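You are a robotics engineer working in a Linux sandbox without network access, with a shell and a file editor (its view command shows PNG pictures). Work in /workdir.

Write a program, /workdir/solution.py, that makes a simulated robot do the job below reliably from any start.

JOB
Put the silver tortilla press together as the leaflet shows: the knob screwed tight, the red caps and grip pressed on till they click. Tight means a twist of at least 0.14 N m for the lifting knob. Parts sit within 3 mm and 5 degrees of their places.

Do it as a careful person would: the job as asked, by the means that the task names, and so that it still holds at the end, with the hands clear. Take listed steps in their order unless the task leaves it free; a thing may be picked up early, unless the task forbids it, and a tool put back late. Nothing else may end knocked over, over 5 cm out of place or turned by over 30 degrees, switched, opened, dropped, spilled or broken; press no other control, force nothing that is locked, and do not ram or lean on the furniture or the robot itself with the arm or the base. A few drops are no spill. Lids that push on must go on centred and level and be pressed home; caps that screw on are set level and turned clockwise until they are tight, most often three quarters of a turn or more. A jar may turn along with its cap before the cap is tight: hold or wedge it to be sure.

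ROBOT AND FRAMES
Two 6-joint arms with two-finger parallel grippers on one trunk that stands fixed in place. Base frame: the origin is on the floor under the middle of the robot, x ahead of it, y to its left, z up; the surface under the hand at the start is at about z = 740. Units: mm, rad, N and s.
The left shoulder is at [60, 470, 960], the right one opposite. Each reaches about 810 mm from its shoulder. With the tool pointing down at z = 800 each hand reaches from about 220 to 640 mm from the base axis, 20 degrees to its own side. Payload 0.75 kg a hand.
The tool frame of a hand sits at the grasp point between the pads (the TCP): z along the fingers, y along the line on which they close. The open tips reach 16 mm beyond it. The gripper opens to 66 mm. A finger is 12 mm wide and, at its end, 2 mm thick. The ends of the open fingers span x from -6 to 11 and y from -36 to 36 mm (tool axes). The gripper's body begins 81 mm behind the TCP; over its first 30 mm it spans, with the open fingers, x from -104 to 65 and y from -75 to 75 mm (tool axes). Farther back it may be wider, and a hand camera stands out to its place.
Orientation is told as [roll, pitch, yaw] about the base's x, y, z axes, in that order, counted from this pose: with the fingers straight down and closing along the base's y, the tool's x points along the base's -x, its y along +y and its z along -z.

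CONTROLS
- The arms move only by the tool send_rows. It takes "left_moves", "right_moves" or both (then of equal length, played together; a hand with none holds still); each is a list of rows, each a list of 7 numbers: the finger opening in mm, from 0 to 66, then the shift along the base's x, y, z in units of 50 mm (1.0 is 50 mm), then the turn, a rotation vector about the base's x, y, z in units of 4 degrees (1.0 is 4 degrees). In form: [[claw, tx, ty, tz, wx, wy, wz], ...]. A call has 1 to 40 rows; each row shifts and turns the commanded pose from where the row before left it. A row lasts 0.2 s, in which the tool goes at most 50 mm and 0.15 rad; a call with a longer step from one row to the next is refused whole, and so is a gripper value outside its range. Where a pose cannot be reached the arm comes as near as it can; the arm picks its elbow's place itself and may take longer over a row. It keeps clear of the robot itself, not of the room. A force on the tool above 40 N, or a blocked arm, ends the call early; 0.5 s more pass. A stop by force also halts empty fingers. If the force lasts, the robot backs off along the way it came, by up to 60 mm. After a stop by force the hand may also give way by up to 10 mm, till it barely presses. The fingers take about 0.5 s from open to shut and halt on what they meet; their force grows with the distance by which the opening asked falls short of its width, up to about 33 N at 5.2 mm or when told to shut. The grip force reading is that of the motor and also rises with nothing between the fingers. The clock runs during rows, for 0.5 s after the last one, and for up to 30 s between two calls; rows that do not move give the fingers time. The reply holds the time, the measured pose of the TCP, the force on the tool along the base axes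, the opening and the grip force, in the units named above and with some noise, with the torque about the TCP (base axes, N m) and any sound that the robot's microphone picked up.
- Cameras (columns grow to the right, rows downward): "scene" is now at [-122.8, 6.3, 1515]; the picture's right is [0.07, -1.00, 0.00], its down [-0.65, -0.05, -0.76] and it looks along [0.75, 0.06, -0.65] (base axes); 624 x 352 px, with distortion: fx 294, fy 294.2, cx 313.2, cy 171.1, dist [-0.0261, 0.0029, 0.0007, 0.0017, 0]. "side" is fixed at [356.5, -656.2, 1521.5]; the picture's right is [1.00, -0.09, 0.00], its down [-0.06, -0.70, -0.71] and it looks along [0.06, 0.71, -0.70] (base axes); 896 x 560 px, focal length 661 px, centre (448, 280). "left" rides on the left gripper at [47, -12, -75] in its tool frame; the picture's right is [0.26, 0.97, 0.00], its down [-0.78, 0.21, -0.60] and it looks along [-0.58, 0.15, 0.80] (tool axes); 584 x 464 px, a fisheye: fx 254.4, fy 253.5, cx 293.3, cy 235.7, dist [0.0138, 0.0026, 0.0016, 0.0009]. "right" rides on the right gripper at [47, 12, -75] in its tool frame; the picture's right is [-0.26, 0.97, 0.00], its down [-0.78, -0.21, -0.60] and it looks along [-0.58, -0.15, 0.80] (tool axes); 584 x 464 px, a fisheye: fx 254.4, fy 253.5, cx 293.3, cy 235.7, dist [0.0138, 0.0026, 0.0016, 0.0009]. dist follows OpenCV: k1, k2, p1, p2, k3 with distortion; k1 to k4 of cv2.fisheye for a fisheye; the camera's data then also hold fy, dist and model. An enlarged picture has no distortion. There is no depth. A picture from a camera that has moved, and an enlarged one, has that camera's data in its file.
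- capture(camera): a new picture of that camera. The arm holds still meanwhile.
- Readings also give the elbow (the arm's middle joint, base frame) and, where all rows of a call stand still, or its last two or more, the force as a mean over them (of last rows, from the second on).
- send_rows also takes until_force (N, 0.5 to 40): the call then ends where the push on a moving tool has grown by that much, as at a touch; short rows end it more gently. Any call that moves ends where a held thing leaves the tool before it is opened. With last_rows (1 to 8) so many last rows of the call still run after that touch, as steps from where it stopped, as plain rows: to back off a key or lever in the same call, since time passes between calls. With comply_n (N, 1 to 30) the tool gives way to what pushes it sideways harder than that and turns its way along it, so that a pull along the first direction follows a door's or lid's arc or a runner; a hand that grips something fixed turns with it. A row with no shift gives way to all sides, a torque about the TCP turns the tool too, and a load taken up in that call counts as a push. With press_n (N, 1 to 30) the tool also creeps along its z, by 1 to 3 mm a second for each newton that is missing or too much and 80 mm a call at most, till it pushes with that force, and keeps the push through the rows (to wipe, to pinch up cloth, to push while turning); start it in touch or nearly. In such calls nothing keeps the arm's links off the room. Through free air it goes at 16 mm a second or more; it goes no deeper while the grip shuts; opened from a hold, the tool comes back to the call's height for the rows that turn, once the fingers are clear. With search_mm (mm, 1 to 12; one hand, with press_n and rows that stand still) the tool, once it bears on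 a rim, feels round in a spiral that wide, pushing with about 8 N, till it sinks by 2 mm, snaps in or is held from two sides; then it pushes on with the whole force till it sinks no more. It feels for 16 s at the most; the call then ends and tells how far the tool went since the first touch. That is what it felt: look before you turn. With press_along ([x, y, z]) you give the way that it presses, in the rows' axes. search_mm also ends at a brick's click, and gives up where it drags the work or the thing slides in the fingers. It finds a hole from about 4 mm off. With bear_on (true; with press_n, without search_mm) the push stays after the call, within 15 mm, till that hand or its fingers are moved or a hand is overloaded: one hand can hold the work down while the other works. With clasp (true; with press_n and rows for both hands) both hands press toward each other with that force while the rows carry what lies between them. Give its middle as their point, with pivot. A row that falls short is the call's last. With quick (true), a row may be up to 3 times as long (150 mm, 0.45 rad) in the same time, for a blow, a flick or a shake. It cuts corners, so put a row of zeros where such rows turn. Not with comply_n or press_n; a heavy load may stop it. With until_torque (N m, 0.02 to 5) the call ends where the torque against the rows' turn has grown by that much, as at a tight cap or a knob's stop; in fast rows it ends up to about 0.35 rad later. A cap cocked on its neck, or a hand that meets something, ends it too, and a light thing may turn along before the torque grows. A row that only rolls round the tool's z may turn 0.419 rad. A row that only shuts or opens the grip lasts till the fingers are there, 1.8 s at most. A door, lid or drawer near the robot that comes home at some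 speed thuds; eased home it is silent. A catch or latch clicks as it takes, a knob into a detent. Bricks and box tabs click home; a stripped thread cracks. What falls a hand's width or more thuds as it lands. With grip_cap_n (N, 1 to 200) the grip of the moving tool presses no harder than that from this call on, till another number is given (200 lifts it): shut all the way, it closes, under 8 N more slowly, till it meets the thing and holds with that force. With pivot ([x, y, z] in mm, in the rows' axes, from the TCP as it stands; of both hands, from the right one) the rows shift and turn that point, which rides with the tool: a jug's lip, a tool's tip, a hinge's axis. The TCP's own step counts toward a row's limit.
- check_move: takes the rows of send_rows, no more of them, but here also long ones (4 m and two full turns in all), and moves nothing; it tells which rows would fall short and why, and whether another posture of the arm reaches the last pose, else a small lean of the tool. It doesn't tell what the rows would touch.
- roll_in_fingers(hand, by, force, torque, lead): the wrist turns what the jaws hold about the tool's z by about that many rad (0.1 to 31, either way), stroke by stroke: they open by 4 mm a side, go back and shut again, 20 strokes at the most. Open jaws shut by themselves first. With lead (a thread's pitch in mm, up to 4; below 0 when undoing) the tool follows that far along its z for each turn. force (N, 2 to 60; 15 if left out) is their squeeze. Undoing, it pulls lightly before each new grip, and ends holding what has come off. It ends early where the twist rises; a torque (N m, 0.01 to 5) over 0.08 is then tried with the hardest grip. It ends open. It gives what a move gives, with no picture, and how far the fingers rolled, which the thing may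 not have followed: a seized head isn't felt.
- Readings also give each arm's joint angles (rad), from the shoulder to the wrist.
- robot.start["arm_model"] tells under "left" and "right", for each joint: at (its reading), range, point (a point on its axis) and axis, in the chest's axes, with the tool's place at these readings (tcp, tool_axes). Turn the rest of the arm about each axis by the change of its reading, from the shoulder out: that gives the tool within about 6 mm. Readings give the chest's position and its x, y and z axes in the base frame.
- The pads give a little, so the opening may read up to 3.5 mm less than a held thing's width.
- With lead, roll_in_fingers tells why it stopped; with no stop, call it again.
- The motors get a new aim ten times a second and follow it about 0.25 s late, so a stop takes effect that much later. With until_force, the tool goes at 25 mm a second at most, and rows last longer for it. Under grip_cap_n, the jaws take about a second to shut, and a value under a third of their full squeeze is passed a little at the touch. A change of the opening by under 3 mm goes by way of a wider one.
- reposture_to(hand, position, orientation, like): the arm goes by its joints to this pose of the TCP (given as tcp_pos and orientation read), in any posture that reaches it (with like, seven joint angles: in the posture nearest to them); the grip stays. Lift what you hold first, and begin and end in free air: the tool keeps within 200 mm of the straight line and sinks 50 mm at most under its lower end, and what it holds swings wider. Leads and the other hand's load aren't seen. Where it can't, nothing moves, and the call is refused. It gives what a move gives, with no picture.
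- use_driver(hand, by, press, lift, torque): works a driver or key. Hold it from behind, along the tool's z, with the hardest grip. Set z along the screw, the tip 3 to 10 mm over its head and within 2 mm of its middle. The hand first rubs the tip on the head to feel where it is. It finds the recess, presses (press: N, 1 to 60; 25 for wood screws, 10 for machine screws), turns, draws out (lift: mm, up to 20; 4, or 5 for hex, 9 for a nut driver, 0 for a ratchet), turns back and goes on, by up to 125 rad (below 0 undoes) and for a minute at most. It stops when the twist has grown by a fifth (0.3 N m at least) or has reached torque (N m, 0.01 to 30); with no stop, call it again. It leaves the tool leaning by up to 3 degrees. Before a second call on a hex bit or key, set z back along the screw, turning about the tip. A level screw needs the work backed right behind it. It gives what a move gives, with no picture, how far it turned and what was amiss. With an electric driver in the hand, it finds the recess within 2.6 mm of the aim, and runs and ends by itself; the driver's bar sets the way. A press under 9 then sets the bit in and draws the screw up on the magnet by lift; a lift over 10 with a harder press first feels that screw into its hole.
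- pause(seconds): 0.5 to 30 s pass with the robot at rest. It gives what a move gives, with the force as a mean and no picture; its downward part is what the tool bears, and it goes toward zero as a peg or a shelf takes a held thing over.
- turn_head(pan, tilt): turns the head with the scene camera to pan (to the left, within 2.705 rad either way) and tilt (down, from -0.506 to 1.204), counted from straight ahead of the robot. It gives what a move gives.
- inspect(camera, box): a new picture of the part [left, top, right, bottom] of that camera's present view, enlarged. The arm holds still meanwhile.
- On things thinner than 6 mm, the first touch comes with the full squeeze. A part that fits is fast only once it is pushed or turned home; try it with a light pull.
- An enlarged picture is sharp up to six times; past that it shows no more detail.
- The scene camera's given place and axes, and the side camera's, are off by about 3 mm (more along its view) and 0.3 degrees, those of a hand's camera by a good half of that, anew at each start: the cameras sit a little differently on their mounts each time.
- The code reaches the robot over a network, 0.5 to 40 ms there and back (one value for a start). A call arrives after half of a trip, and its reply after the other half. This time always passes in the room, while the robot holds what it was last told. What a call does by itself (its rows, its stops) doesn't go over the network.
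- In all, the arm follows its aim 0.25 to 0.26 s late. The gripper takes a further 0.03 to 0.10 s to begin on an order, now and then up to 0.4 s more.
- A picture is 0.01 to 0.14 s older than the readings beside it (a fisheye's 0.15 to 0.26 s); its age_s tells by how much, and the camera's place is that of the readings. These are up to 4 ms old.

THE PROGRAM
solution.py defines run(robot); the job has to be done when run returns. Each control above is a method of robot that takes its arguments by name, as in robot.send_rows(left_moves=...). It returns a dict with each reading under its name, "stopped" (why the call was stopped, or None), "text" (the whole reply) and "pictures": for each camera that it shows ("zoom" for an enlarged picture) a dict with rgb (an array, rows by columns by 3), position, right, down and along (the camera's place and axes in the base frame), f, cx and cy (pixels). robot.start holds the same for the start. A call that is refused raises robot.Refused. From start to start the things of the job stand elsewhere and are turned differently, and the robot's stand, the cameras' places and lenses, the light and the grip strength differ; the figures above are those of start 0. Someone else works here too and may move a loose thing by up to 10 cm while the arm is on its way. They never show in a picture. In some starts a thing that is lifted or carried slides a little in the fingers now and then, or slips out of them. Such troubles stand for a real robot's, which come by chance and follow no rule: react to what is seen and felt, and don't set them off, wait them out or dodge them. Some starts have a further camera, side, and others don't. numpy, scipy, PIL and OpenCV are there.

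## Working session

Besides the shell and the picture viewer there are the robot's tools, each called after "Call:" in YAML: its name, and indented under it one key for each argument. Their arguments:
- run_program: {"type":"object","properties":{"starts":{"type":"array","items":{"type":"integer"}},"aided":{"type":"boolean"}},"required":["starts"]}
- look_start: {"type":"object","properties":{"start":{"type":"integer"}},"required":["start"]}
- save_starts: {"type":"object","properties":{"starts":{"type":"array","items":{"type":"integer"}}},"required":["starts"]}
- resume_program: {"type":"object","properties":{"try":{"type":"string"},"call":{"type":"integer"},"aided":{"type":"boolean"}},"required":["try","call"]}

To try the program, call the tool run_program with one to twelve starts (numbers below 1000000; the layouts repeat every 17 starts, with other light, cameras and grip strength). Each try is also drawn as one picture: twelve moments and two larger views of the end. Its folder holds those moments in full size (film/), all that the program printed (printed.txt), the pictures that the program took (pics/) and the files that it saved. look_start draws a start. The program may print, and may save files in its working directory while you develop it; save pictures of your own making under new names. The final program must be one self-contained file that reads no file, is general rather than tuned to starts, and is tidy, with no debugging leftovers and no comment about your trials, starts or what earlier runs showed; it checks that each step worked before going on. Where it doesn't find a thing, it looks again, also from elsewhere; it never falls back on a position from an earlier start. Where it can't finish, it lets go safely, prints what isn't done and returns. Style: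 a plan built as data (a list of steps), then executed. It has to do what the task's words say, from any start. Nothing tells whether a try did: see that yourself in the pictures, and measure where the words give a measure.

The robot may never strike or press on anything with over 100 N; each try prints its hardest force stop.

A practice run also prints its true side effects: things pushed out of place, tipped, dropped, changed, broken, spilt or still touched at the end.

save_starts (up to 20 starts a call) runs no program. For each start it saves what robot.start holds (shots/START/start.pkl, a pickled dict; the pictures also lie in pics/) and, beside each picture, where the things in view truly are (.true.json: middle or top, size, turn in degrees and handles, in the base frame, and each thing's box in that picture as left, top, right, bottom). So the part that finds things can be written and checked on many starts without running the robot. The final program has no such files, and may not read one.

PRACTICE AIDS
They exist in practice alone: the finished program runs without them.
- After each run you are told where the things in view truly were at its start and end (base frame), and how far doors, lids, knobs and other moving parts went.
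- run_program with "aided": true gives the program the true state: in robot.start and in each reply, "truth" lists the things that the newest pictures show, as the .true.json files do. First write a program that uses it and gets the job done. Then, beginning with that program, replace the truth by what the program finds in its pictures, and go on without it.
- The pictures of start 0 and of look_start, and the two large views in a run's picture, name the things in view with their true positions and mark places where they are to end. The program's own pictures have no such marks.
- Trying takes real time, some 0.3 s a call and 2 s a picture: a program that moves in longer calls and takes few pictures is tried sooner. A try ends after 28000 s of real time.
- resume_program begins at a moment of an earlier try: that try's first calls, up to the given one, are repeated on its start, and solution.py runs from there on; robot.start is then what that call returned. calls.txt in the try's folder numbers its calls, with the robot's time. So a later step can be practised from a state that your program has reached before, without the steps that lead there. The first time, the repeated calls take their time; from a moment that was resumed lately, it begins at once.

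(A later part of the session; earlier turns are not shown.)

```bash
cd /workdir; cat src/k_kin.py src/k_arm.py src/k_parts.py src/k_kinds.py
```

```text
UPPER_ARM, FOREARM, HAND, ELBOW_BEND = 305.94, 300.0, 199.7, 0.1974
LIMITS = np.array([[-3.05, 3.05], [-1.81, 1.22], [0.2, 3.10], [-3.05, 3.05], [-1.83, 2.19], [-3.05, 3.05]])


class Chain:
    """Kinematics of one arm; q holds waist, shoulder, elbow, forearm roll, wrist pitch and wrist roll."""

    def __init__(self, side):
        self.sign = 1 if side == 'right' else -1
        self.shoulder = vec(60, -470 * self.sign, 960)

    def links(self, q):
        """Elbow, wrist, forearm axes and tool pose."""
        waist = rot(Z * self.sign * q[0])
        elbow = self.shoulder + waist @ rot(Y * (q[1] + ELBOW_BEND)) @ Z * UPPER_ARM
        fore = waist @ rot(Y * (q[1] + q[2]))
        wrist = elbow + fore[:, 2] * FOREARM
        R = fore @ rot(Z * self.sign * q[3]) @ rot(Y * q[4]) @ rot(Z * self.sign * q[5])
        return elbow, wrist, fore, pose(R, wrist + R[:, 2] * HAND)

    def forward(self, q):
        return self.links(q)[3]

    def jacobian(self, q):
        elbow, wrist, fore, T = self.links(q)
        bend = fore @ rot(Z * self.sign * q[3]) @ Y
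        axes = np.array([Z * self.sign, fore[:, 1], fore[:, 1], fore[:, 2] * self.sign, bend, T[:3, 2] * self.sign])
        points = np.array([self.shoulder, self.shoulder, elbow, wrist, wrist, wrist])
        return np.vstack([np.cross(axes, T[:3, 3] - points).T, axes.T])

    def stretch(self, T):
        return norm(T[:3, 3] - HAND * T[:3, 2] - self.shoulder)

    def leverage(self, T):
        """How far out from the shoulder the hand and its load weigh."""
        out = (T[:3, 3] - self.shoulder)[:2]
        return 0.4 * norm(out) + 0.6 * norm(out - HAND * T[:2, 2])

    def solve(self, T, margin=0.0):
        """The postures that reach the pose, the joints that far within their limits."""
        w = T[:3, 3] - HAND * T[:3, 2] - self.shoulder
        d = norm(w)
        if not 120 < d < UPPER_ARM + FOREARM - 0.5:
            return []
        heading = np.arctan2(w[1], w[0])
        upper = np.arccos(w[2] / d) - np.arccos((UPPER_ARM ** 2 + d * d - FOREARM ** 2) / (2 * UPPER_ARM * d))
        fore = upper + np.arccos((d * d - UPPER_ARM ** 2 - FOREARM ** 2) / (2 * UPPER_ARM * FOREARM))
        M = (rot(Z * heading) @ rot(Y * fore)).T @ T[:3, :3]
        found = []
        for s in (1, -1):
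            q = vec(self.sign * heading, upper - ELBOW_BEND, fore - upper + ELBOW_BEND,
                    self.sign * np.arctan2(s * M[1, 2], s * M[0, 2]), s * np.arccos(np.clip(M[2, 2], -1, 1)),
                    self.sign * np.arctan2(s * M[2, 1], -s * M[2, 0]))
            if (q > LIMITS[:, 0] + margin).all() and (q < LIMITS[:, 1] - margin).all():
                found.append(q)
        return found

    def near(self, T, q, margin=0.0):
        """The posture for the pose that lies next to q, or None."""
        found = [p for p in self.solve(T, margin) if np.abs(p - q)[3:].max() < 1.5]
        return min(found, key=lambda p: norm(p - q)) if found else None
STIFFNESS = vec(150, 140, 200, 45, 100, 11) * 1e3
BAND = vec(2.5, 18.5, 5.5, 1.5, 2, 1) * 1e-3


class Arm:
    """One arm: keeps the commanded pose, and leads each joint by its friction and by what the tool is to
    exert: a force (N) and a torque about the vertical (wring, N mm)."""

    def __init__(self, robot, side, reply):
        self.robot, self.side, self.chain = robot, side, Chain(side)
        self.claw, self.trim = 66.0, np.zeros(6)
        self.exert, self.wring = np.zeros(3), 0.0
        self.read(reply)
        self.resync()

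    def rest(self, q=None):
        """Takes note that the robot aims at the posture, or else about where the arm is, as it does after a stop."""
        self.aim, self.lead, self.heading = (self.q if q is None else q) + self.trim, -self.trim, np.zeros(6)
        self.adrift = q is None

    def band(self, q):
        """How far each joint trails its aim for friction; the shoulder's grows with its load."""
        load = 3.8e-5 * (self.chain.leverage(self.chain.forward(q)) - 450) + 5e-4 * max(self.exert[2], 0)
        return BAND + vec(0, load, 0, 0, 0, 0)

    def read(self, reply):
        s = self.side
        self.reply = reply
        self.T = pose(Rotation.from_euler('xyz', reply[s + '_orientation']).as_matrix() @ DOWN, reply[s + '_tcp_pos'])
        self.q = np.delete(reply[s + '_joint angles'], 2)
        self.twist = -float(self.T[:3, 2] @ reply[s + '_wrist_torque'])
        self.width = reply[s + '_gripper_width']

    def rows(self, aims):
        """The rows that take the command through the aims."""
        rows, T = [], self.chain.forward(self.aim + self.lead)
        for q in aims:
            self.aim, self.lead = q, np.r_[self.exert, self.wring * Z] @ self.chain.jacobian(q) / STIFFNESS
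            N = self.chain.forward(q + self.lead)
            d, w = N[:3, 3] - T[:3, 3], rotvec(N[:3, :3] @ T[:3, :3].T)
            rolls = norm(d) < 0.01 and norm(np.cross(w, N[:3, 2])) < 1e-5
            n = int(max(1, np.ceil(norm(d) / 49), np.ceil(norm(w) / (0.41 if rolls else 0.147))))
            rows += [[float(self.claw), *(d / n / 50).tolist(), *(np.degrees(w) / n / 4).tolist()]] * n
            T = N
        return rows

    def send(self, rows, **options):
        self.read(self.robot.send_rows(**{self.side + '_moves': rows}, **options))
        return self.reply

    def follow(self, path, still=0, touching=False, **options):
        """Plays a path of postures, one a row; tells whether it ran to its end."""
        if self.adrift and not touching:
            self.resync()
        turned_at, heading, aims = self.q.copy(), self.heading.copy(), []
        q, aim, band = self.q, self.aim, self.band(path[-1])
        for p in path:
            moves = np.abs(p - q) > 0.9e-3
            turned_at = np.where(moves & (np.sign(p - q) != heading), q, turned_at)
            heading = np.where(moves, np.sign(p - q), heading)
            aim = np.where(moves, p + band * heading + self.trim, aim)
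            q = np.where(moves, p, q)
            aims.append(aim)
        if not self.play(aims + aims[-1:] * still, **options):
            return False
        if not touching:
            moved = (self.q - turned_at) * heading > 2.2e-3
            lag = aim - self.trim - self.q
            self.trim = np.clip(self.trim + lag - np.where(moved, band * heading, np.clip(lag, -band, band)), -0.06, 0.06)
            heading = np.where(moved | (heading == self.heading), heading, 0)
        self.heading = heading
        return True

    def play(self, aims, **options):
        rows = self.rows(aims)
        for i in range(0, len(rows), 40):
            reply = self.send(rows[i:i + 40], **options)
            if reply['stopped'] or 'out of reach' in reply['text']:
                self.rest() if reply['stopped'] else self.resync()
                return False
        return True

    def resync(self):
        """Sets the commanded pose to the measured one."""
        s, now, q = self.side, self.reply, self.chain.near(self.T, self.q)
        with suppress(self.robot.Refused):
            self.read(self.robot.reposture_to(hand=s, position=now[s + '_tcp_pos'], orientation=now[s + '_orientation'],
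                                              like=now[s + '_joint angles']))
        self.rest(q)

    def line(self, T, step=30.0, turn=0.12, start=None):
        """Postures along the straight way to a pose, or None where the arm cannot follow it."""
        q = self.q if start is None else start
        A = self.chain.forward(q)
        d, w = T[:3, 3] - A[:3, 3], rotvec(T[:3, :3] @ A[:3, :3].T)
        n, path = int(max(1, np.ceil(norm(d) / step), np.ceil(norm(w) / turn))), []
        for k in range(1, n + 1):
            q = self.chain.near(between(A, T, k / n), q)
            if q is None:
                return None
            path.append(q)
        return path

    def sweep(self, postures, step=42.0, turn=0.135):
        """Postures along the way by the joints through the given ones, eased at both ends."""
        knots = [self.q] + list(postures)
        fine = np.vstack([self.q] + [np.linspace(a, b, 13)[1:] for a, b in zip(knots, knots[1:])])
        poses = [self.chain.forward(q) for q in fine]
        cost = [max(norm(b[:3, 3] - a[:3, 3]) / step, norm(rotvec(b[:3, :3] @ a[:3, :3].T)) / turn,
                    np.abs(p - q).max() / 0.25, 1e-6) for a, b, p, q in zip(poses, poses[1:], fine, fine[1:])]
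        s = np.r_[0, np.cumsum(cost)]
        speed = np.r_[0.45, np.ones(max(0, int(np.ceil(s[-1] - 0.9)))), 0.45]
        at = np.cumsum(speed) / speed.sum() * s[-1]
        return list(np.column_stack([np.interp(at, s, fine[:, j]) for j in range(6)]))

    def settle(self, q, within=1.0, point=(0, 0, 0), tries=4):
        """Corrects the posture till a point of the tool is read within so many mm of its place.

        Small errors are made up without the shoulder, which has the most friction."""
        for _ in range(tries):
            J = self.chain.jacobian(q)
            J = np.vstack([J[:3] + np.cross(J[3:].T, self.T[:3, :3] @ point).T, 45 * J[3:]])
            e = J @ (q - self.q)
            if norm(e) < 1.2 * within:
                break
            step = q - self.q
            if abs(step[1]) < 0.008:
                J[:, 1] = 0
                step = np.linalg.solve(J.T @ J + 150 * np.eye(6), J.T @ e)
            self.follow([self.q + 0.85 * step], still=1)

    def roll(self, angle, step, **options):
        """Turns the last joint alone, clockwise as seen along the tool, to the angle."""
        goal = np.r_[self.aim[:5], self.chain.sign * angle]
        return self.play(np.linspace(self.aim, goal, int(norm(goal - self.aim) / step) + 2)[1:], **options)

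    def relax(self):
        """Stops pushing on whatever is touched."""
        self.exert, self.wring = np.zeros(3), 0.0
        self.play([self.q + self.trim] * 2)
        self.heading = np.zeros(6)

    def grip(self, claw, **options):
        self.claw = claw
        if self.send([[float(claw), 0, 0, 0, 0, 0, 0]], **options)['stopped']:
            self.rest()
TABLE, BOARD_TOP = 740.0, 752.0
FORK, HINGE_Z, PIVOT_Z, DISC_Z = 110.0, 44.0, 80.0, 26.0
STUD = vec(-47.1, -35.1, 11.2)


def turn(degrees):
    return pose(rot(Z * np.radians(degrees)))


def base_solid():
    """Origin under the middle of the disc; the low fork lies along +y, the tall one along -y."""
    s = Solid(3.0).rod((0, 0, 0), Z, (16.5, DISC_Z), 86, 0.3)
    for end, height, gap in ((1, HINGE_Z, 16.3), (-1, PIVOT_Z, 8.3)):
        ear = (end * (FORK - 13), end * (FORK + 13))
        s.box((-24.2, 24.2), (end * 70, end * (FORK - 11)), (12, 24), 1.1, 0.3)
        s.box((-24.2, 24.2), ear, (12, height - 11), 1.1, 0.5)
        for k in (-1, 1):
            s.box((k * gap, k * 24.2), ear, (height - 14, height), 1.1, 0.5)
            s.rod((0, end * FORK, height), X, sorted((k * gap, k * 24.2)), 13, 1.1, 0.6)
            s.ring(vec(k * 24.2, end * FORK, height), k * X, 5.8).ring(vec(k * gap, end * FORK, height), -k * X, 5.8)
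            lug = [(80.6, 25), (80.6, 27.7), (83.6, 30.7), (85.6, 30.7), (85.6, 25)]
            s.prism((-12, 12), lug, 0.3, 0.4, turn(90 - 90 * end + 50 * k))
            s.turned((k * 56, end * 56, 0), Z, [(0, 9, 0.3, 1), (3, 9, 0, 1), (16.5, 8, 0, 0)])
    return s.done()


def lower_solid():
    """Origin under the middle of the disc; the tabs stand on the x axis."""
    s = Solid(3.0).rod((0, 0, 0), Z, (0, 5), 80, 0.4, 0.6)
    for k in (-1, 1):
        s.box((k * 70, k * 103.1), (-14, 14), (0, 5), 0.5, 0.4)
        s.box((k * 91, k * 103.1), (-14, 14), (4, 27.7), 2.4, 0.4)
    return s.done()


def upper_solid():
    """Origin under the middle of the disc; the rib runs along y to the knuckle."""
    s = Solid(3.0).turned((0, 0, 0), Z, [(0, 80, 0.8, 0.5), (6.6, 80, 2.3, 0.4)])
    s.prism((-5.8, 5.8), [(-74.1, 5.6), (-74.1, 30), (-65.5, 40), (35, 40), (71.7, 14), (71.7, 5.6)], 1, 0.6)
    s.box((-16.1, 16.1), (71, 105.4), (4.7, 15.2), 1.2, 0.5).rod((0, 110.4, 11.7), X, (-16, 16), 10.9, 0.5, 0.7)
    for k in (-1, 1):
        s.ring(vec(k * 16, 110.4, 11.7), k * X, 5.8)
    s.rod(STUD * (1, 1, 0), Z, (5.6, STUD[2]), 11, 0.2, 1)
    return s.turned(STUD, Z, [(-1, 3, 0, 0), (10.9, 3, 0, 0.5), (11.9, 2, 0, 0.5)]).done()


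def lever_solid():
    """Origin in the eye, whose hole runs along x; the bar runs along y to the tang."""
    s = Solid(2.5).rod((0, 0, 0), X, (-8, 8), 10.9, 0.5, 0.7).box((-6.9, 6.9), (7, 164.5), (-6.9, 6.9), 1.0, 0.5)
    for k in (-1, 1):
        s.ring(vec(k * 8, 0, 0), k * X, 5.8)
    return s.turned((0, 0, 0), Y, [(163.5, 5.5, 0, 0), (198.5, 5.5, 0, 0.5), (200, 4, 0, 0.5)]).done()


def pin_solid():
    """This and the other round parts have their origin at the end that goes on first, and z towards the other end."""
    s = Solid(1.6).turned((0, 0, 0), Z, [(0, 2.8, 0, 0.3), (1.5, 4, 0, 0.3), (61, 4, 0, 0)])
    return s.rod((0, 0, 0), Z, (60, 80), 10.9, 0.6, 0.2).done()


def cap_solid():
    return Solid(1.6, 'red').turned((0, 0, 0), Z, [(0, 10.9, 0.8, 0), (18, 10.9, 1.75, 0)]).done()


def grip_solid():
    return Solid(2.0, 'red').turned((0, 0, 0), Z, [(0, 11.75, 0.8, 0), (78, 12.25, 6, 0)]).done()


def knob_solid():
    s = Solid(1.6, 'dark').rod((0, 0, 0), Z, (0, 16), 9, 0.5, 0)
    return s.turned((0, 0, 0), Z, [(15, 14.8, 1, 0), (27, 14.8, 2.7, 0)]).done()


def finger_solid(k):
    """The space that one finger of the shut hand hides, in the tool's frame."""
    corners = ((-6.5, 19, 4), (8, 19, 4), (-31, -50, 21), (27, -45, 21))
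    s = Solid(20.0).hull([(x, k * ((17 - z) * 0.085 + y), z) for x, z, thick in corners for y in (-1.2, thick)])
    return s.box((-36, 30), (k * 4, k * 32), (-75, -48)).done()


def palm_solid():
    s = Solid(50.0).box((-26, 34), (-77, 77), (-104, -79)).box((-112, -20), (-25, 25), (-148, -97))
    return s.rod((0, 0, 0), Z, (-235, -100), 38).done()


def block(xs, ys, zs):
    return Solid(300.0).box(xs, ys, zs).done()
PINCH = vec(0.7, 0, 11)


class Grasp:
    """The tool's pose on a part, with the pads pinching it at a point where it is so wide; a shallow one has a cost."""

    def __init__(self, point, approach, closing, width, slant, cost=0):
        R = tool_frame(approach, closing)
        self.T, self.width, self.slant, self.cost = pose(R, point - R @ PINCH), width, slant, cost


def lean(degrees, toward):
    return np.sin(np.radians(degrees)) * toward - np.cos(np.radians(degrees)) * Z


def flat_grasps(point, closing, width, slants, roll=0):
    """Pinches of two upright faces, the hand either way round."""
    R = rot(np.cross(Z, closing) * np.radians(roll))
    return [Grasp(point, R @ lean(a, np.cross(Z, closing)), k * R @ closing, width, a) for a in slants for k in (1, -1)]


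def round_grasps(height, width, slants, cost=0):
    """Pinches of a round part; at slant 0 the fingers point along it, to the end that goes on first."""
    return [Grasp(height * Z, lean(a, X), Y, width, a, cost) for a in slants]


class Kind:
    """A sort of part: its shape, its weight, the score of a sure sighting, the tilts at which it rests, the turns
    that leave it the same, its grasps, and further grasps that only serve to slide it."""

    def __init__(self, name, solid, weight, score, tilts, turns, grasps, hauls=()):
        self.name, self.solid, self.weight, self.score, self.tilts = name, solid, weight, score, tilts
        self.turns, self.grasps, self.hauls = np.array(turns), grasps, hauls
        self.points = solid.edges[::len(solid.edges) // 90 + 1, :3]
        self.round = len(turns) > 2

    def stands(self, step, tilts=None):
        """Its resting poses about the origin, a step in degrees apart."""
        found = []
        for tilt in self.tilts if tilts is None else tilts:
            for yaw in [0] if self.round and tilt % 180 == 0 else np.arange(0, 360, step):
                R = rot(Z * np.radians(yaw)) @ rot(X * np.radians(tilt))
                x, y, _ = R @ self.solid.centre
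                found.append(pose(R, (-x, -y, -(self.solid.edges[:, :3] @ R[2]).min())))
        return found


def both_ways(*angles):
    return [k * a for a in angles for k in ((1, -1) if a else (1,))]


LEANS, SLANTS = both_ways(0, 15, 30, 40, 50, 58), both_ways(0, 20, 40, 48, 60, 75, 90, 115, 135, 150, 180)
SAME, ROUND = [turn(0)], [turn(a) for a in range(0, 360, 15)]
BASE = Kind('base', base_solid(), 16, 0.48, (0,), SAME, [],
            flat_grasps(vec(0, -FORK, 56), X, 48.4, LEANS) + flat_grasps(vec(0, FORK, 38), X, 48.4, LEANS))
LOWER = Kind('lower plate', lower_solid(), 1.2, 0.72, (0,), [turn(0), turn(180)], flat_grasps(vec(97, 0, 15), X, 12.1, LEANS))
UPPER = Kind('upper plate', upper_solid(), 6.4, 0.62, (0,), SAME, flat_grasps(vec(0, 12, 22), X, 11.6, LEANS),
             [g for roll in (0, 14, -14) for point, width in ((vec(0, 12, 27), 11.6), (vec(0, -45, 27), 11.6), (vec(0, 110, 13), 32))
              for g in flat_grasps(point, X, width, LEANS[3:], roll)])
LEVER = Kind('lever', lever_solid(), 0.9, 0.7, (-1.4,), [turn(0), pose(rot(Y * np.pi))],
             flat_grasps(vec(0, 35, -1), X, 13.8, LEANS)[1::2], flat_grasps(vec(0, 135, -1), X, 13.8, LEANS))
PIN = Kind('pin', pin_solid(), 0.3, 0.62, (83.3,), ROUND, round_grasps(71, 21.8, SLANTS[:-6]))
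CAP = Kind('cap', cap_solid(), 0.1, 0.66, (0, 90, 180), ROUND,
           round_grasps(11, 21.8, SLANTS[:-8]) + round_grasps(7, 21.8, SLANTS[-6:-1]) + round_grasps(17.5, 21.8, both_ways(45, 55), 6))
GRIP = Kind('grip', grip_solid(), 0.3, 0.75, (0, 90), ROUND, round_grasps(50, 24, SLANTS[:-6]))
KNOB = Kind('knob', knob_solid(), 0.2, 0.58, (0, 69.5, 90, 180), ROUND,
            round_grasps(22.5, 29.6, SLANTS[:-6]) + round_grasps(17, 29.6, SLANTS[-6:-2]))
FEET = np.array([(x, y, 0.0) for x in (-56, 56) for y in (-56, 56)])
BOARD = Solid(12.0).box((-165, 165), (-390, 390), (TABLE, BOARD_TOP), 1.0, 0.3).done()
```

```bash
cd /workdir; cat src/k_room.py src/k_hand.py src/k_look.py
```

```text
def balls(xs, ys, zs, r):
    """Spheres (x, y, z, r) that fill a box."""
    def spread(a, b):
        return np.linspace(a + r, b - r, int(np.ceil((b - a - 2 * r) / (1.4 * r) + 0.9))) if b - a > 2 * r else [(a + b) / 2]
    return [(x, y, z, r) for x in spread(*xs) for y in spread(*ys) for z in spread(*zs)]


def as_spheres(points, r):
    return np.c_[points, np.full(len(points), r)]


def finger_balls():
    found = []
    for z, r in ((15.5, 1.5), (11, 2), (5, 2.7), (-2, 3.6), (-11, 4.8), (-22, 6.2), (-35, 7.8), (-50, 10), (-66, 12)):
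        s = min((17 - z) / 67, 1)
        found += balls((-4.5 - 24.5 * s, 6 + 22 * s), (r + 5.7 * s,) * 2, (z, z), r)
    return np.array(found)


FINGER = finger_balls()
PALM = np.array(balls((-24, 34), (-77, 77), (-102, -76), 13) + balls((-112, -63), (-24, 24), (-142, -93), 12)
                + [(0, 0, z, 34) for z in (-130, -165, -200)] + [(-48, 0, -122, 18)]) + (0, 0, 0, 6)


class Thing(Frame):
    """A part of the job or a piece of the room, at its pose in the room, in a hand or on another part."""

    def __init__(self, name, solid, T=np.eye(4), parent=None):
        super().__init__(T, parent=parent, solid=solid)
        self.name = name

    def attach(self, parent, T=None):
        if T is None:
            T = self.world if parent is None else inv(parent.world) @ self.world
        self.T, self.parent = pose(rot(rotvec(T[:3, :3])), T[:3, 3]), parent

    def rides_on(self, frame):
        return self.parent is frame or (isinstance(self.parent, Thing) and self.parent.rides_on(frame))


def gap_to(spheres, obstacles, enough=60.0):
    """The least distance between the spheres and the (inverse pose, solid) obstacles."""
    gap = enough
    for back, solid in obstacles:
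        p = apply(back, spheres[:, :3])
        near = np.maximum(solid.low - p, p - solid.high).max(1) < gap + spheres[:, 3]
        if near.any():
            gap = min(gap, (-solid.depth(p[near]) - spheres[near, 3]).min())
    return gap


def gap_between(a, b):
    return (cdist(a[:, :3], b[:, :3]) - a[:, 3:] - b[:, 3]).min()


class Part(Thing):
    def __init__(self, kind):
        super().__init__(kind.name, kind.solid)
        self.kind, self.seat = kind, None
        self.found = self.seen_close = self.fast = False

    @property
    def root(self):
        return self.parent.root if isinstance(self.parent, Part) else self

    @property
    def middle(self):
        return apply(self.world, self.solid.centre)

    def points(self, T=None):
        return apply(self.world if T is None else T, self.kind.points)


def shadow(*points):
    """The convex patch of the floor under the points."""
    return cv2.convexHull(np.vstack(points)[:, :2].astype(np.float32))


def apart(zone, points):
    """The least distance of the points from a list of patches; negative within one."""
    return min([-cv2.pointPolygonTest(patch, (float(x), float(y)), True) for patch in zone for x, y, _ in points] + [1e3])


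class Room:
    """Everything that the hands must keep clear of."""

    def __init__(self):
        self.table = Thing('table', block((0, 1200), (-1500, 1500), (600, TABLE)))
        self.fixed = [self.table, Thing('platform', block((-400, 186), (-900, 900), (600, 840)))]
        self.board = Thing('board', BOARD)
        self.sockets = Thing('sockets', Solid(300.0), parent=self.board)
        for x in (-125, -65):
            self.sockets.solid.rod((x, -350, 0), Z, (BOARD_TOP, 796), 10.5)
        self.sockets.solid.rod((-124, 160, 0), Z, (BOARD_TOP, 772), 6).done()
        self.parts, self.drift, self.doubt, self.latched = [], np.zeros(3), 9.0, False

    def hear(self, sounds):
        """A part snaps as it goes home, and pops as it comes out again."""
        home, out = max(sounds.rfind('snap'), sounds.rfind('click')), sounds.rfind('pop')
        self.latched = self.latched if home == out else home > out

    def lay_out(self, T):
        """T: the middle of the board at floor level, y along its length. The rest of the bench is laid out by it."""
        self.board.T = T
        leaflet = Solid(300.0).prism((-205, 205), [(-180, TABLE), (-375, TABLE), (-375, 1040), (-345, 1040)], T=turn(90))
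        self.fixed[2:] = [self.board, self.sockets] + [Thing(name, solid, np.eye(4), self.board) for name, solid in (
            ('rests', block((-90, -60), (205, 320), (TABLE, 762))), ('leaflet', leaflet.done()),
            ('wall', block((-800, 600), (585, 900), (0, 2000))), ('back wall', block((380, 900), (-2000, 900), (0, 2000))),
            ('jars', block((-165, -55), (-625, -456), (TABLE, 825))), ('boxes', block((-400, 200), (-1200, -615), (TABLE, 900))))]

    def shift(self, d):
        """Moves the board and all that stands loose to where the hands see them."""
        self.drift, self.doubt = self.drift + d, max(0.7 * self.doubt, 2.5)
        for thing in [self.board] + [p for p in self.parts if p.parent is None]:
            thing.T = shifted(thing.T, d)

    def obstacles(self, *without):
        """All but the given things and what rides on them."""
        return [(inv(t.world), t.solid) for t in self.fixed + [p for p in self.parts if p.found]
                if not any(t is w or t.rides_on(w) for w in without)]

    def riders(self, part):
        """(pose on the part, solid) of what rides on it."""
        return [(inv(part.world) @ p.world, p.solid) for p in self.parts if p.rides_on(part)]

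    def holders(self, kind):
        """The poses in which the board's sockets and rests hold a part of this kind."""
        poses = {PIN: [pose(None, (x, -350, BOARD_TOP)) for x in (-125, -65)],
                 LEVER: [pose(rot(Z * a), (-75, 266 - 94.5 * np.cos(a), 770)) for a in (np.pi, 0)]}
        return [self.board.T @ T for T in poses.get(kind, [])]

    def in_holder(self, kind, T):
        return any(norm(H[:3, 3] - T[:3, 3]) < 14 for H in self.holders(kind))

    def inward(self, p):
        """How far points lie within the board's edge."""
        return (vec(165, 390) - np.abs(apply(inv(self.board.T), p)[..., :2])).min(-1)

    def on_floor(self, p, radius=0.0):
        """The points of the board or the table under the given ones."""
        return p * (1, 1, 0) + np.where(self.inward(p) > -radius, BOARD_TOP, TABLE)[..., None] * Z

    def places(self, step):
        """A grid over the part of the bench where things of the job may lie."""
        p = apply(self.board.T, grid(X, Y, 570, step))
        x, y, _ = apply(inv(self.board.T), p).T
        return self.on_floor(p[(p[:, 0] > 190) & (x < 215) & (y < 540)])

    def standing(self, T):
        """The base's pose with its feet down, as seen from above the same."""
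        flat = pose(rot(Z * np.arctan2(T[1, 0], T[0, 0])), T[:3, 3] * (1, 1, 0))
        z = self.on_floor(apply(flat, FEET), 7.0)[:, 2]
        slope = z @ FEET / (4 * 56 ** 2)
        return shifted(flat @ pose(rot(np.cross(slope, Z))), z.mean() * Z)
class Trouble(Exception):
    """A step did not go as planned."""


class Unseen(Trouble):
    """A part does not show in the pictures where it should."""


class Hand(Arm):
    """An arm in the room: where its fingers truly are, what they hold, and how to move without touching things."""

    def __init__(self, robot, side, reply, room):
        self.wrist = Frame(np.eye(4))
        self.tool = Frame(np.eye(4), parent=self.wrist)
        self.fingers = [Frame(np.eye(4), parent=self.tool, solid=finger_solid(k)) for k in (1, -1)]
        self.palm = Frame(np.eye(4), parent=self.tool, solid=palm_solid())
        self.forearm = Frame(np.eye(4), solid=Solid(50.0).rod((0, 0, 0), Z, (-30, FOREARM + 30), 42).done())
        self.room, self.other, self.doubt = room, None, vec(4.0, 0.05)
        super().__init__(robot, side, reply)
        self.held = self.grasp = self.way_out = None
        self.mount = self.shot()[1].T
        self.home = self.posture(pose(rot(Z * 0.9 * self.chain.sign) @ DOWN, (270, -450 * self.chain.sign, 1040)))

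    def read(self, reply):
        super().read(reply)
        self.room.hear(str(reply.get('heard')))
        self.wrist.T = self.T
        elbow, _, axes, _ = self.chain.links(self.q)
        self.forearm.T = pose(axes, elbow)
        for finger, k in zip(self.fingers, (1, -1)):
            finger.T = pose(None, k * self.width / 2 * Y)

    @property
    def now(self):
        return self.tool.world

    def posture(self, T, spare=0.0):
        """The posture for a true pose of the tool, the wrist well bent; None if there is none with that much to spare."""
        T = T @ inv(self.tool.T)
        if self.chain.stretch(T) < 603 - 10 * spare:
            return next((q for q in self.chain.solve(T, 0.04 + 0.08 * spare) if q[4] > 0.2 + 0.1 * spare), None)

    def spheres(self, q, opening=None, load=None):
        """The arm, the hand and its load (points in the tool's frame) as spheres in the room."""
        elbow, wrist, _, T = self.chain.links(q)
        finger = FINGER + (0, (self.width if opening is None else opening) / 2, 0, 0)
        local = [finger, finger * (1, -1, 1, 1), PALM, [(*self.mount[:3, 3], 15)]]
        local = np.vstack(local + ([] if load is None else [load]))
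        local[:, :3] = apply(T @ self.tool.T, local[:, :3])
        return np.vstack([local, as_spheres(np.linspace(wrist, elbow, 7), 40)])

    def load(self):
        """What is held, as small spheres in the tool's frame."""
        if self.held is not None:
            return as_spheres(self.held.points(self.held.T), 1.0)

    def route(self, goal):
        """Postures by which the arm gets to the goal clear of everything, or None."""
        obstacles, other, load = self.room.obstacles(self.tool, self.other.tool), self.other.body(), self.load()

        def gap(q):
            s = self.spheres(q, max(self.width, self.claw), load)
            return min(gap_to(s, obstacles), gap_between(s, other) - 15)

        def span(a, b):
            return norm((b - a) * (600, 600, 450, 160, 220, 110))

        def free(a, b):
            s, whole = 0.0, span(a, b) + 1e-6
            while s < whole:
                q = a + (b - a) * s / whole
                spare = gap(q) - min([margin] + [g + margin / 230 * span(q, end) for end, g in ends])
                if spare < 0:
                    return False
                s += max(12.0, spare)
            return True

        def raised(q):
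            T = self.chain.forward(q)
            found = [self.chain.near(shifted(T, d), q, 0.05) for d in (55 * Z, 110 * Z, -70 * T[:3, 2])]
            return [p for p in found if p is not None] + [q + up for up in lifts]

        lifts = [vec(0, -0.16, 0, 0, 0.16, 0), vec(0, -0.32, 0.05, 0, 0.27, 0), vec(0, -0.55, 0.35, 0, 0.2, 0)]
        ways = [[]] + [[p] for q in (self.q, goal, (self.q + goal) / 2) for p in raised(q)]
        ways += [[a, *via, b] for a in raised(self.q) for b in raised(goal) for via in ([], [(a + b) / 2 + lifts[1]], [self.home])]
        ways.sort(key=lambda way: sum(map(span, [self.q] + way, way + [goal])))
        noise = np.random.default_rng(0).normal(size=(120, 2, 6)) * (0.3, 0.2, 0.3, 0.4, 0.3, 0.5) + lifts[1]
        detours = [[raised(self.q)[0], self.q + a, goal + b, raised(goal)[0]] for a, b in noise]
        for margin, tried in ((28, ways), (16, ways + detours), (7, ways + detours)):
            ends = [(q, min(gap(q), margin) - 4) for q in (self.q, goal)]
            for way in tried:
                way = [np.clip(q, LIMITS[:, 0] + (0.05, 0.05, 0.05, 0.05, 2.0, 0.05), LIMITS[:, 1] - 0.05) for q in way]
                if all(map(free, [self.q] + way, way + [goal])):
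                    return way + [goal]

    def shapes(self):
        return self.fingers + [self.palm, self.forearm]

    def body(self):
        return self.spheres(self.q, load=self.load())

    def forget(self):
        """How far the fingers lie from where they are read changes with the posture, all but their roll."""
        self.tool.T = pose(rot(rotvec(self.tool.T[:3, :3]) * (0.3, 0.3, 0.9)), 0.3 * self.tool.T[:3, 3])
        self.doubt = np.maximum(self.doubt, (4.0, 0.03))

    def carry_out(self, path, **options):
        if not self.follow(path, **options):
            raise Trouble(f'the {self.side} hand fell short ({self.reply["stopped"] or "out of reach"})')

    def travel(self, q, within):
        way = None if q is None else self.route(q)
        if way is None:
            raise Trouble(f'the {self.side} hand ' + ('cannot reach so far' if q is None else 'finds no free way'))
        self.carry_out(self.sweep(way))
        self.settle(q, within)

    def go(self, T, within=4.0):
        """Travels to a pose by a free way."""
        self.forget()
        self.travel(self.posture(T), within)

    def go_home(self):
        if norm(self.q - self.home) > 0.15:
            self.forget()
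            self.travel(self.home, 25.0)

    def straight(self, poses, step, start=None):
        """Postures along straight ways through true poses of the tool, or None."""
        path = []
        for T in poses:
            more = self.line(T @ inv(self.tool.T), step, 0.008 * step + 0.02, path[-1] if path else start)
            if more is None:
                return None
            path += more
        return path

    def slide(self, *poses, step=15.0, within=None, point=(0, 0, 0), touching=False):
        path = self.straight(poses, step)
        if path is None:
            raise Trouble(f'the {self.side} hand cannot follow a straight way')
        self.carry_out(path, still=1 if within else 0, touching=touching)
        if within:
            self.settle(path[-1], within, point)

    def pinch(self, grasp, **options):
        """Shuts the fingers and checks that they meet the part."""
        self.grasp = grasp
        self.grip(0, **options)
        if not self.feels():
            raise Trouble(f'the {self.side} fingers shut to {self.width:.0f} mm, not {grasp.width:.0f}')

    def feels(self):
        return -5.0 < self.width - self.grasp.width < 3.5

    def let_go(self, distance=45.0):
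        """Opens the fingers and draws them off what they pinched."""
        self.relax()
        self.grip(min(66, self.grasp.width + 14))
        self.held = self.grasp = self.way_out = None
        self.slide(back(self.now, distance))

    def shot(self):
        """A picture of the hand's camera, with its frame."""
        view = View(self.robot.capture(camera=self.side)['pictures'][self.side])
        return view, Frame(inv(self.T) @ view.T, parent=self.tool)
NEAR, FAR, LOST = 3.0, 15.0, 32.0
IN_FINGERS = (2.5, 1.5, 2.5, 0.04, 0.12, 0.04)


def slack(part, room, shift, span):
    """A frame at the point about which the part would turn, as loose as its pose is in doubt."""
    if isinstance(part.parent, Part):
        tip = pose(None, part.seat.tip)
        frame = Frame(part.T @ tip, part.seat.play, part.parent)
        frame.start = part.seat.T @ tip
        return frame
    if part.parent is not None:
        return Frame(pose(None, PINCH), IN_FINGERS, part.parent)
    spread = (3, 3, 1, 0.012, 0.012, 0.04) if span == NEAR else (4, 4, 1.5, 0.03, 0.03, 7 / part.solid.radius)
    frame = Frame(pose(None, part.middle), spread, shift)
    if part.kind is BASE:
        frame.start = room.standing(part.T) @ inv(part.T) @ frame.T
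    return frame


def align(shots, hands, parts, span):
    """Fits the hands, the parts and all that is joined to them to the pictures; undoes it unless the parts show well."""
    room, both = hands[0].room, (hands[0], hands[0].other)
    bodies = [p for p in room.parts if any(p.root is q.root for q in parts)]
    before = [(f, f.parent, f.T) for f in bodies + [h.tool for h in hands]]
    shift = Frame(np.eye(4), (room.doubt, room.doubt, 0, 0, 0, 0) if span == LOST else None)
    frames = [slack(p, room, shift, span) for p in bodies]
    for part, frame in zip(bodies, frames):
        part.attach(frame)
    for hand in both:
        hand.tool.start, hand.tool.spread = hand.tool.T, np.repeat(hand.doubt, 3) if hand in hands else None
    blockers = [p for p in room.parts if p.found and p not in bodies] + both[0].shapes() + both[1].shapes() + [room.sockets]
    if span == NEAR:
        fit(shots, bodies, blockers, NEAR + 1)
    else:
        track(shots, bodies, blockers, [p for p in bodies if p in parts or p.solid.radius > 60], span)
    drift, shift.T = shift.T[:3, 3] * (1, 1, 0), np.eye(4)
    for part, (_, parent, _) in zip(bodies, before):
        part.attach(parent)
    if any(p.score < 0.6 * p.kind.score for p in parts):
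        for frame, _, T in before:
            frame.T = T
        return False
    if span == LOST:
        room.shift(drift)
    return True


def true_view(shot):
    view, camera = shot
    view.T = camera.world
    return view


def check_stance(hand, part, shot):
    """From close by, makes sure that a red or dark part lies the way round that the head saw."""
    best = examine(true_view(shot), hand.room, part, part.T, hand.shapes())
    part.seen_close = max(best.score, part.score) > 0.75 * part.kind.score
    if part.seen_close and best.score > part.score - 0.03 and best.T[:3, 2] @ part.T[:3, 2] < 0.85:
        part.T = best.T
        raise Trouble(f'the {part.name} lies another way round')


def look(hands, parts, span=NEAR):
    """Takes pictures with the hands' cameras and learns from them where the fingers and the parts truly are."""
    reply = hands[0].robot.pause(seconds=0.5)
    for hand in hands:
        hand.read(reply)
        if hand.held is not None and not hand.feels():
            raise Trouble(f'the {hand.held.name} is no longer in the fingers')
    shots = [hand.shot() for hand in hands]
    seen = any(align(shots, hands, parts, s) for s in (NEAR, FAR, LOST) if s >= span)
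    if parts[0].parent is None and parts[0].solid.tone != 'any' and not parts[0].seen_close:
        check_stance(hands[0], parts[0], shots[0])
    if not seen:
        raise Trouble(f'the {min(parts, key=lambda p: p.score / p.kind.score).name} is not where it should be')
    for hand in hands:
        hand.doubt = vec(2.0, 0.015)
        if hand.held is not None:
            slip = hand.held.T @ hand.grasp.T
            if norm(apply(slip, PINCH) - PINCH) > 7 or norm(rotvec(slip[:3, :3])) > 0.35:
                raise Trouble(f'the {hand.held.name} has slid too far in the fingers')
```

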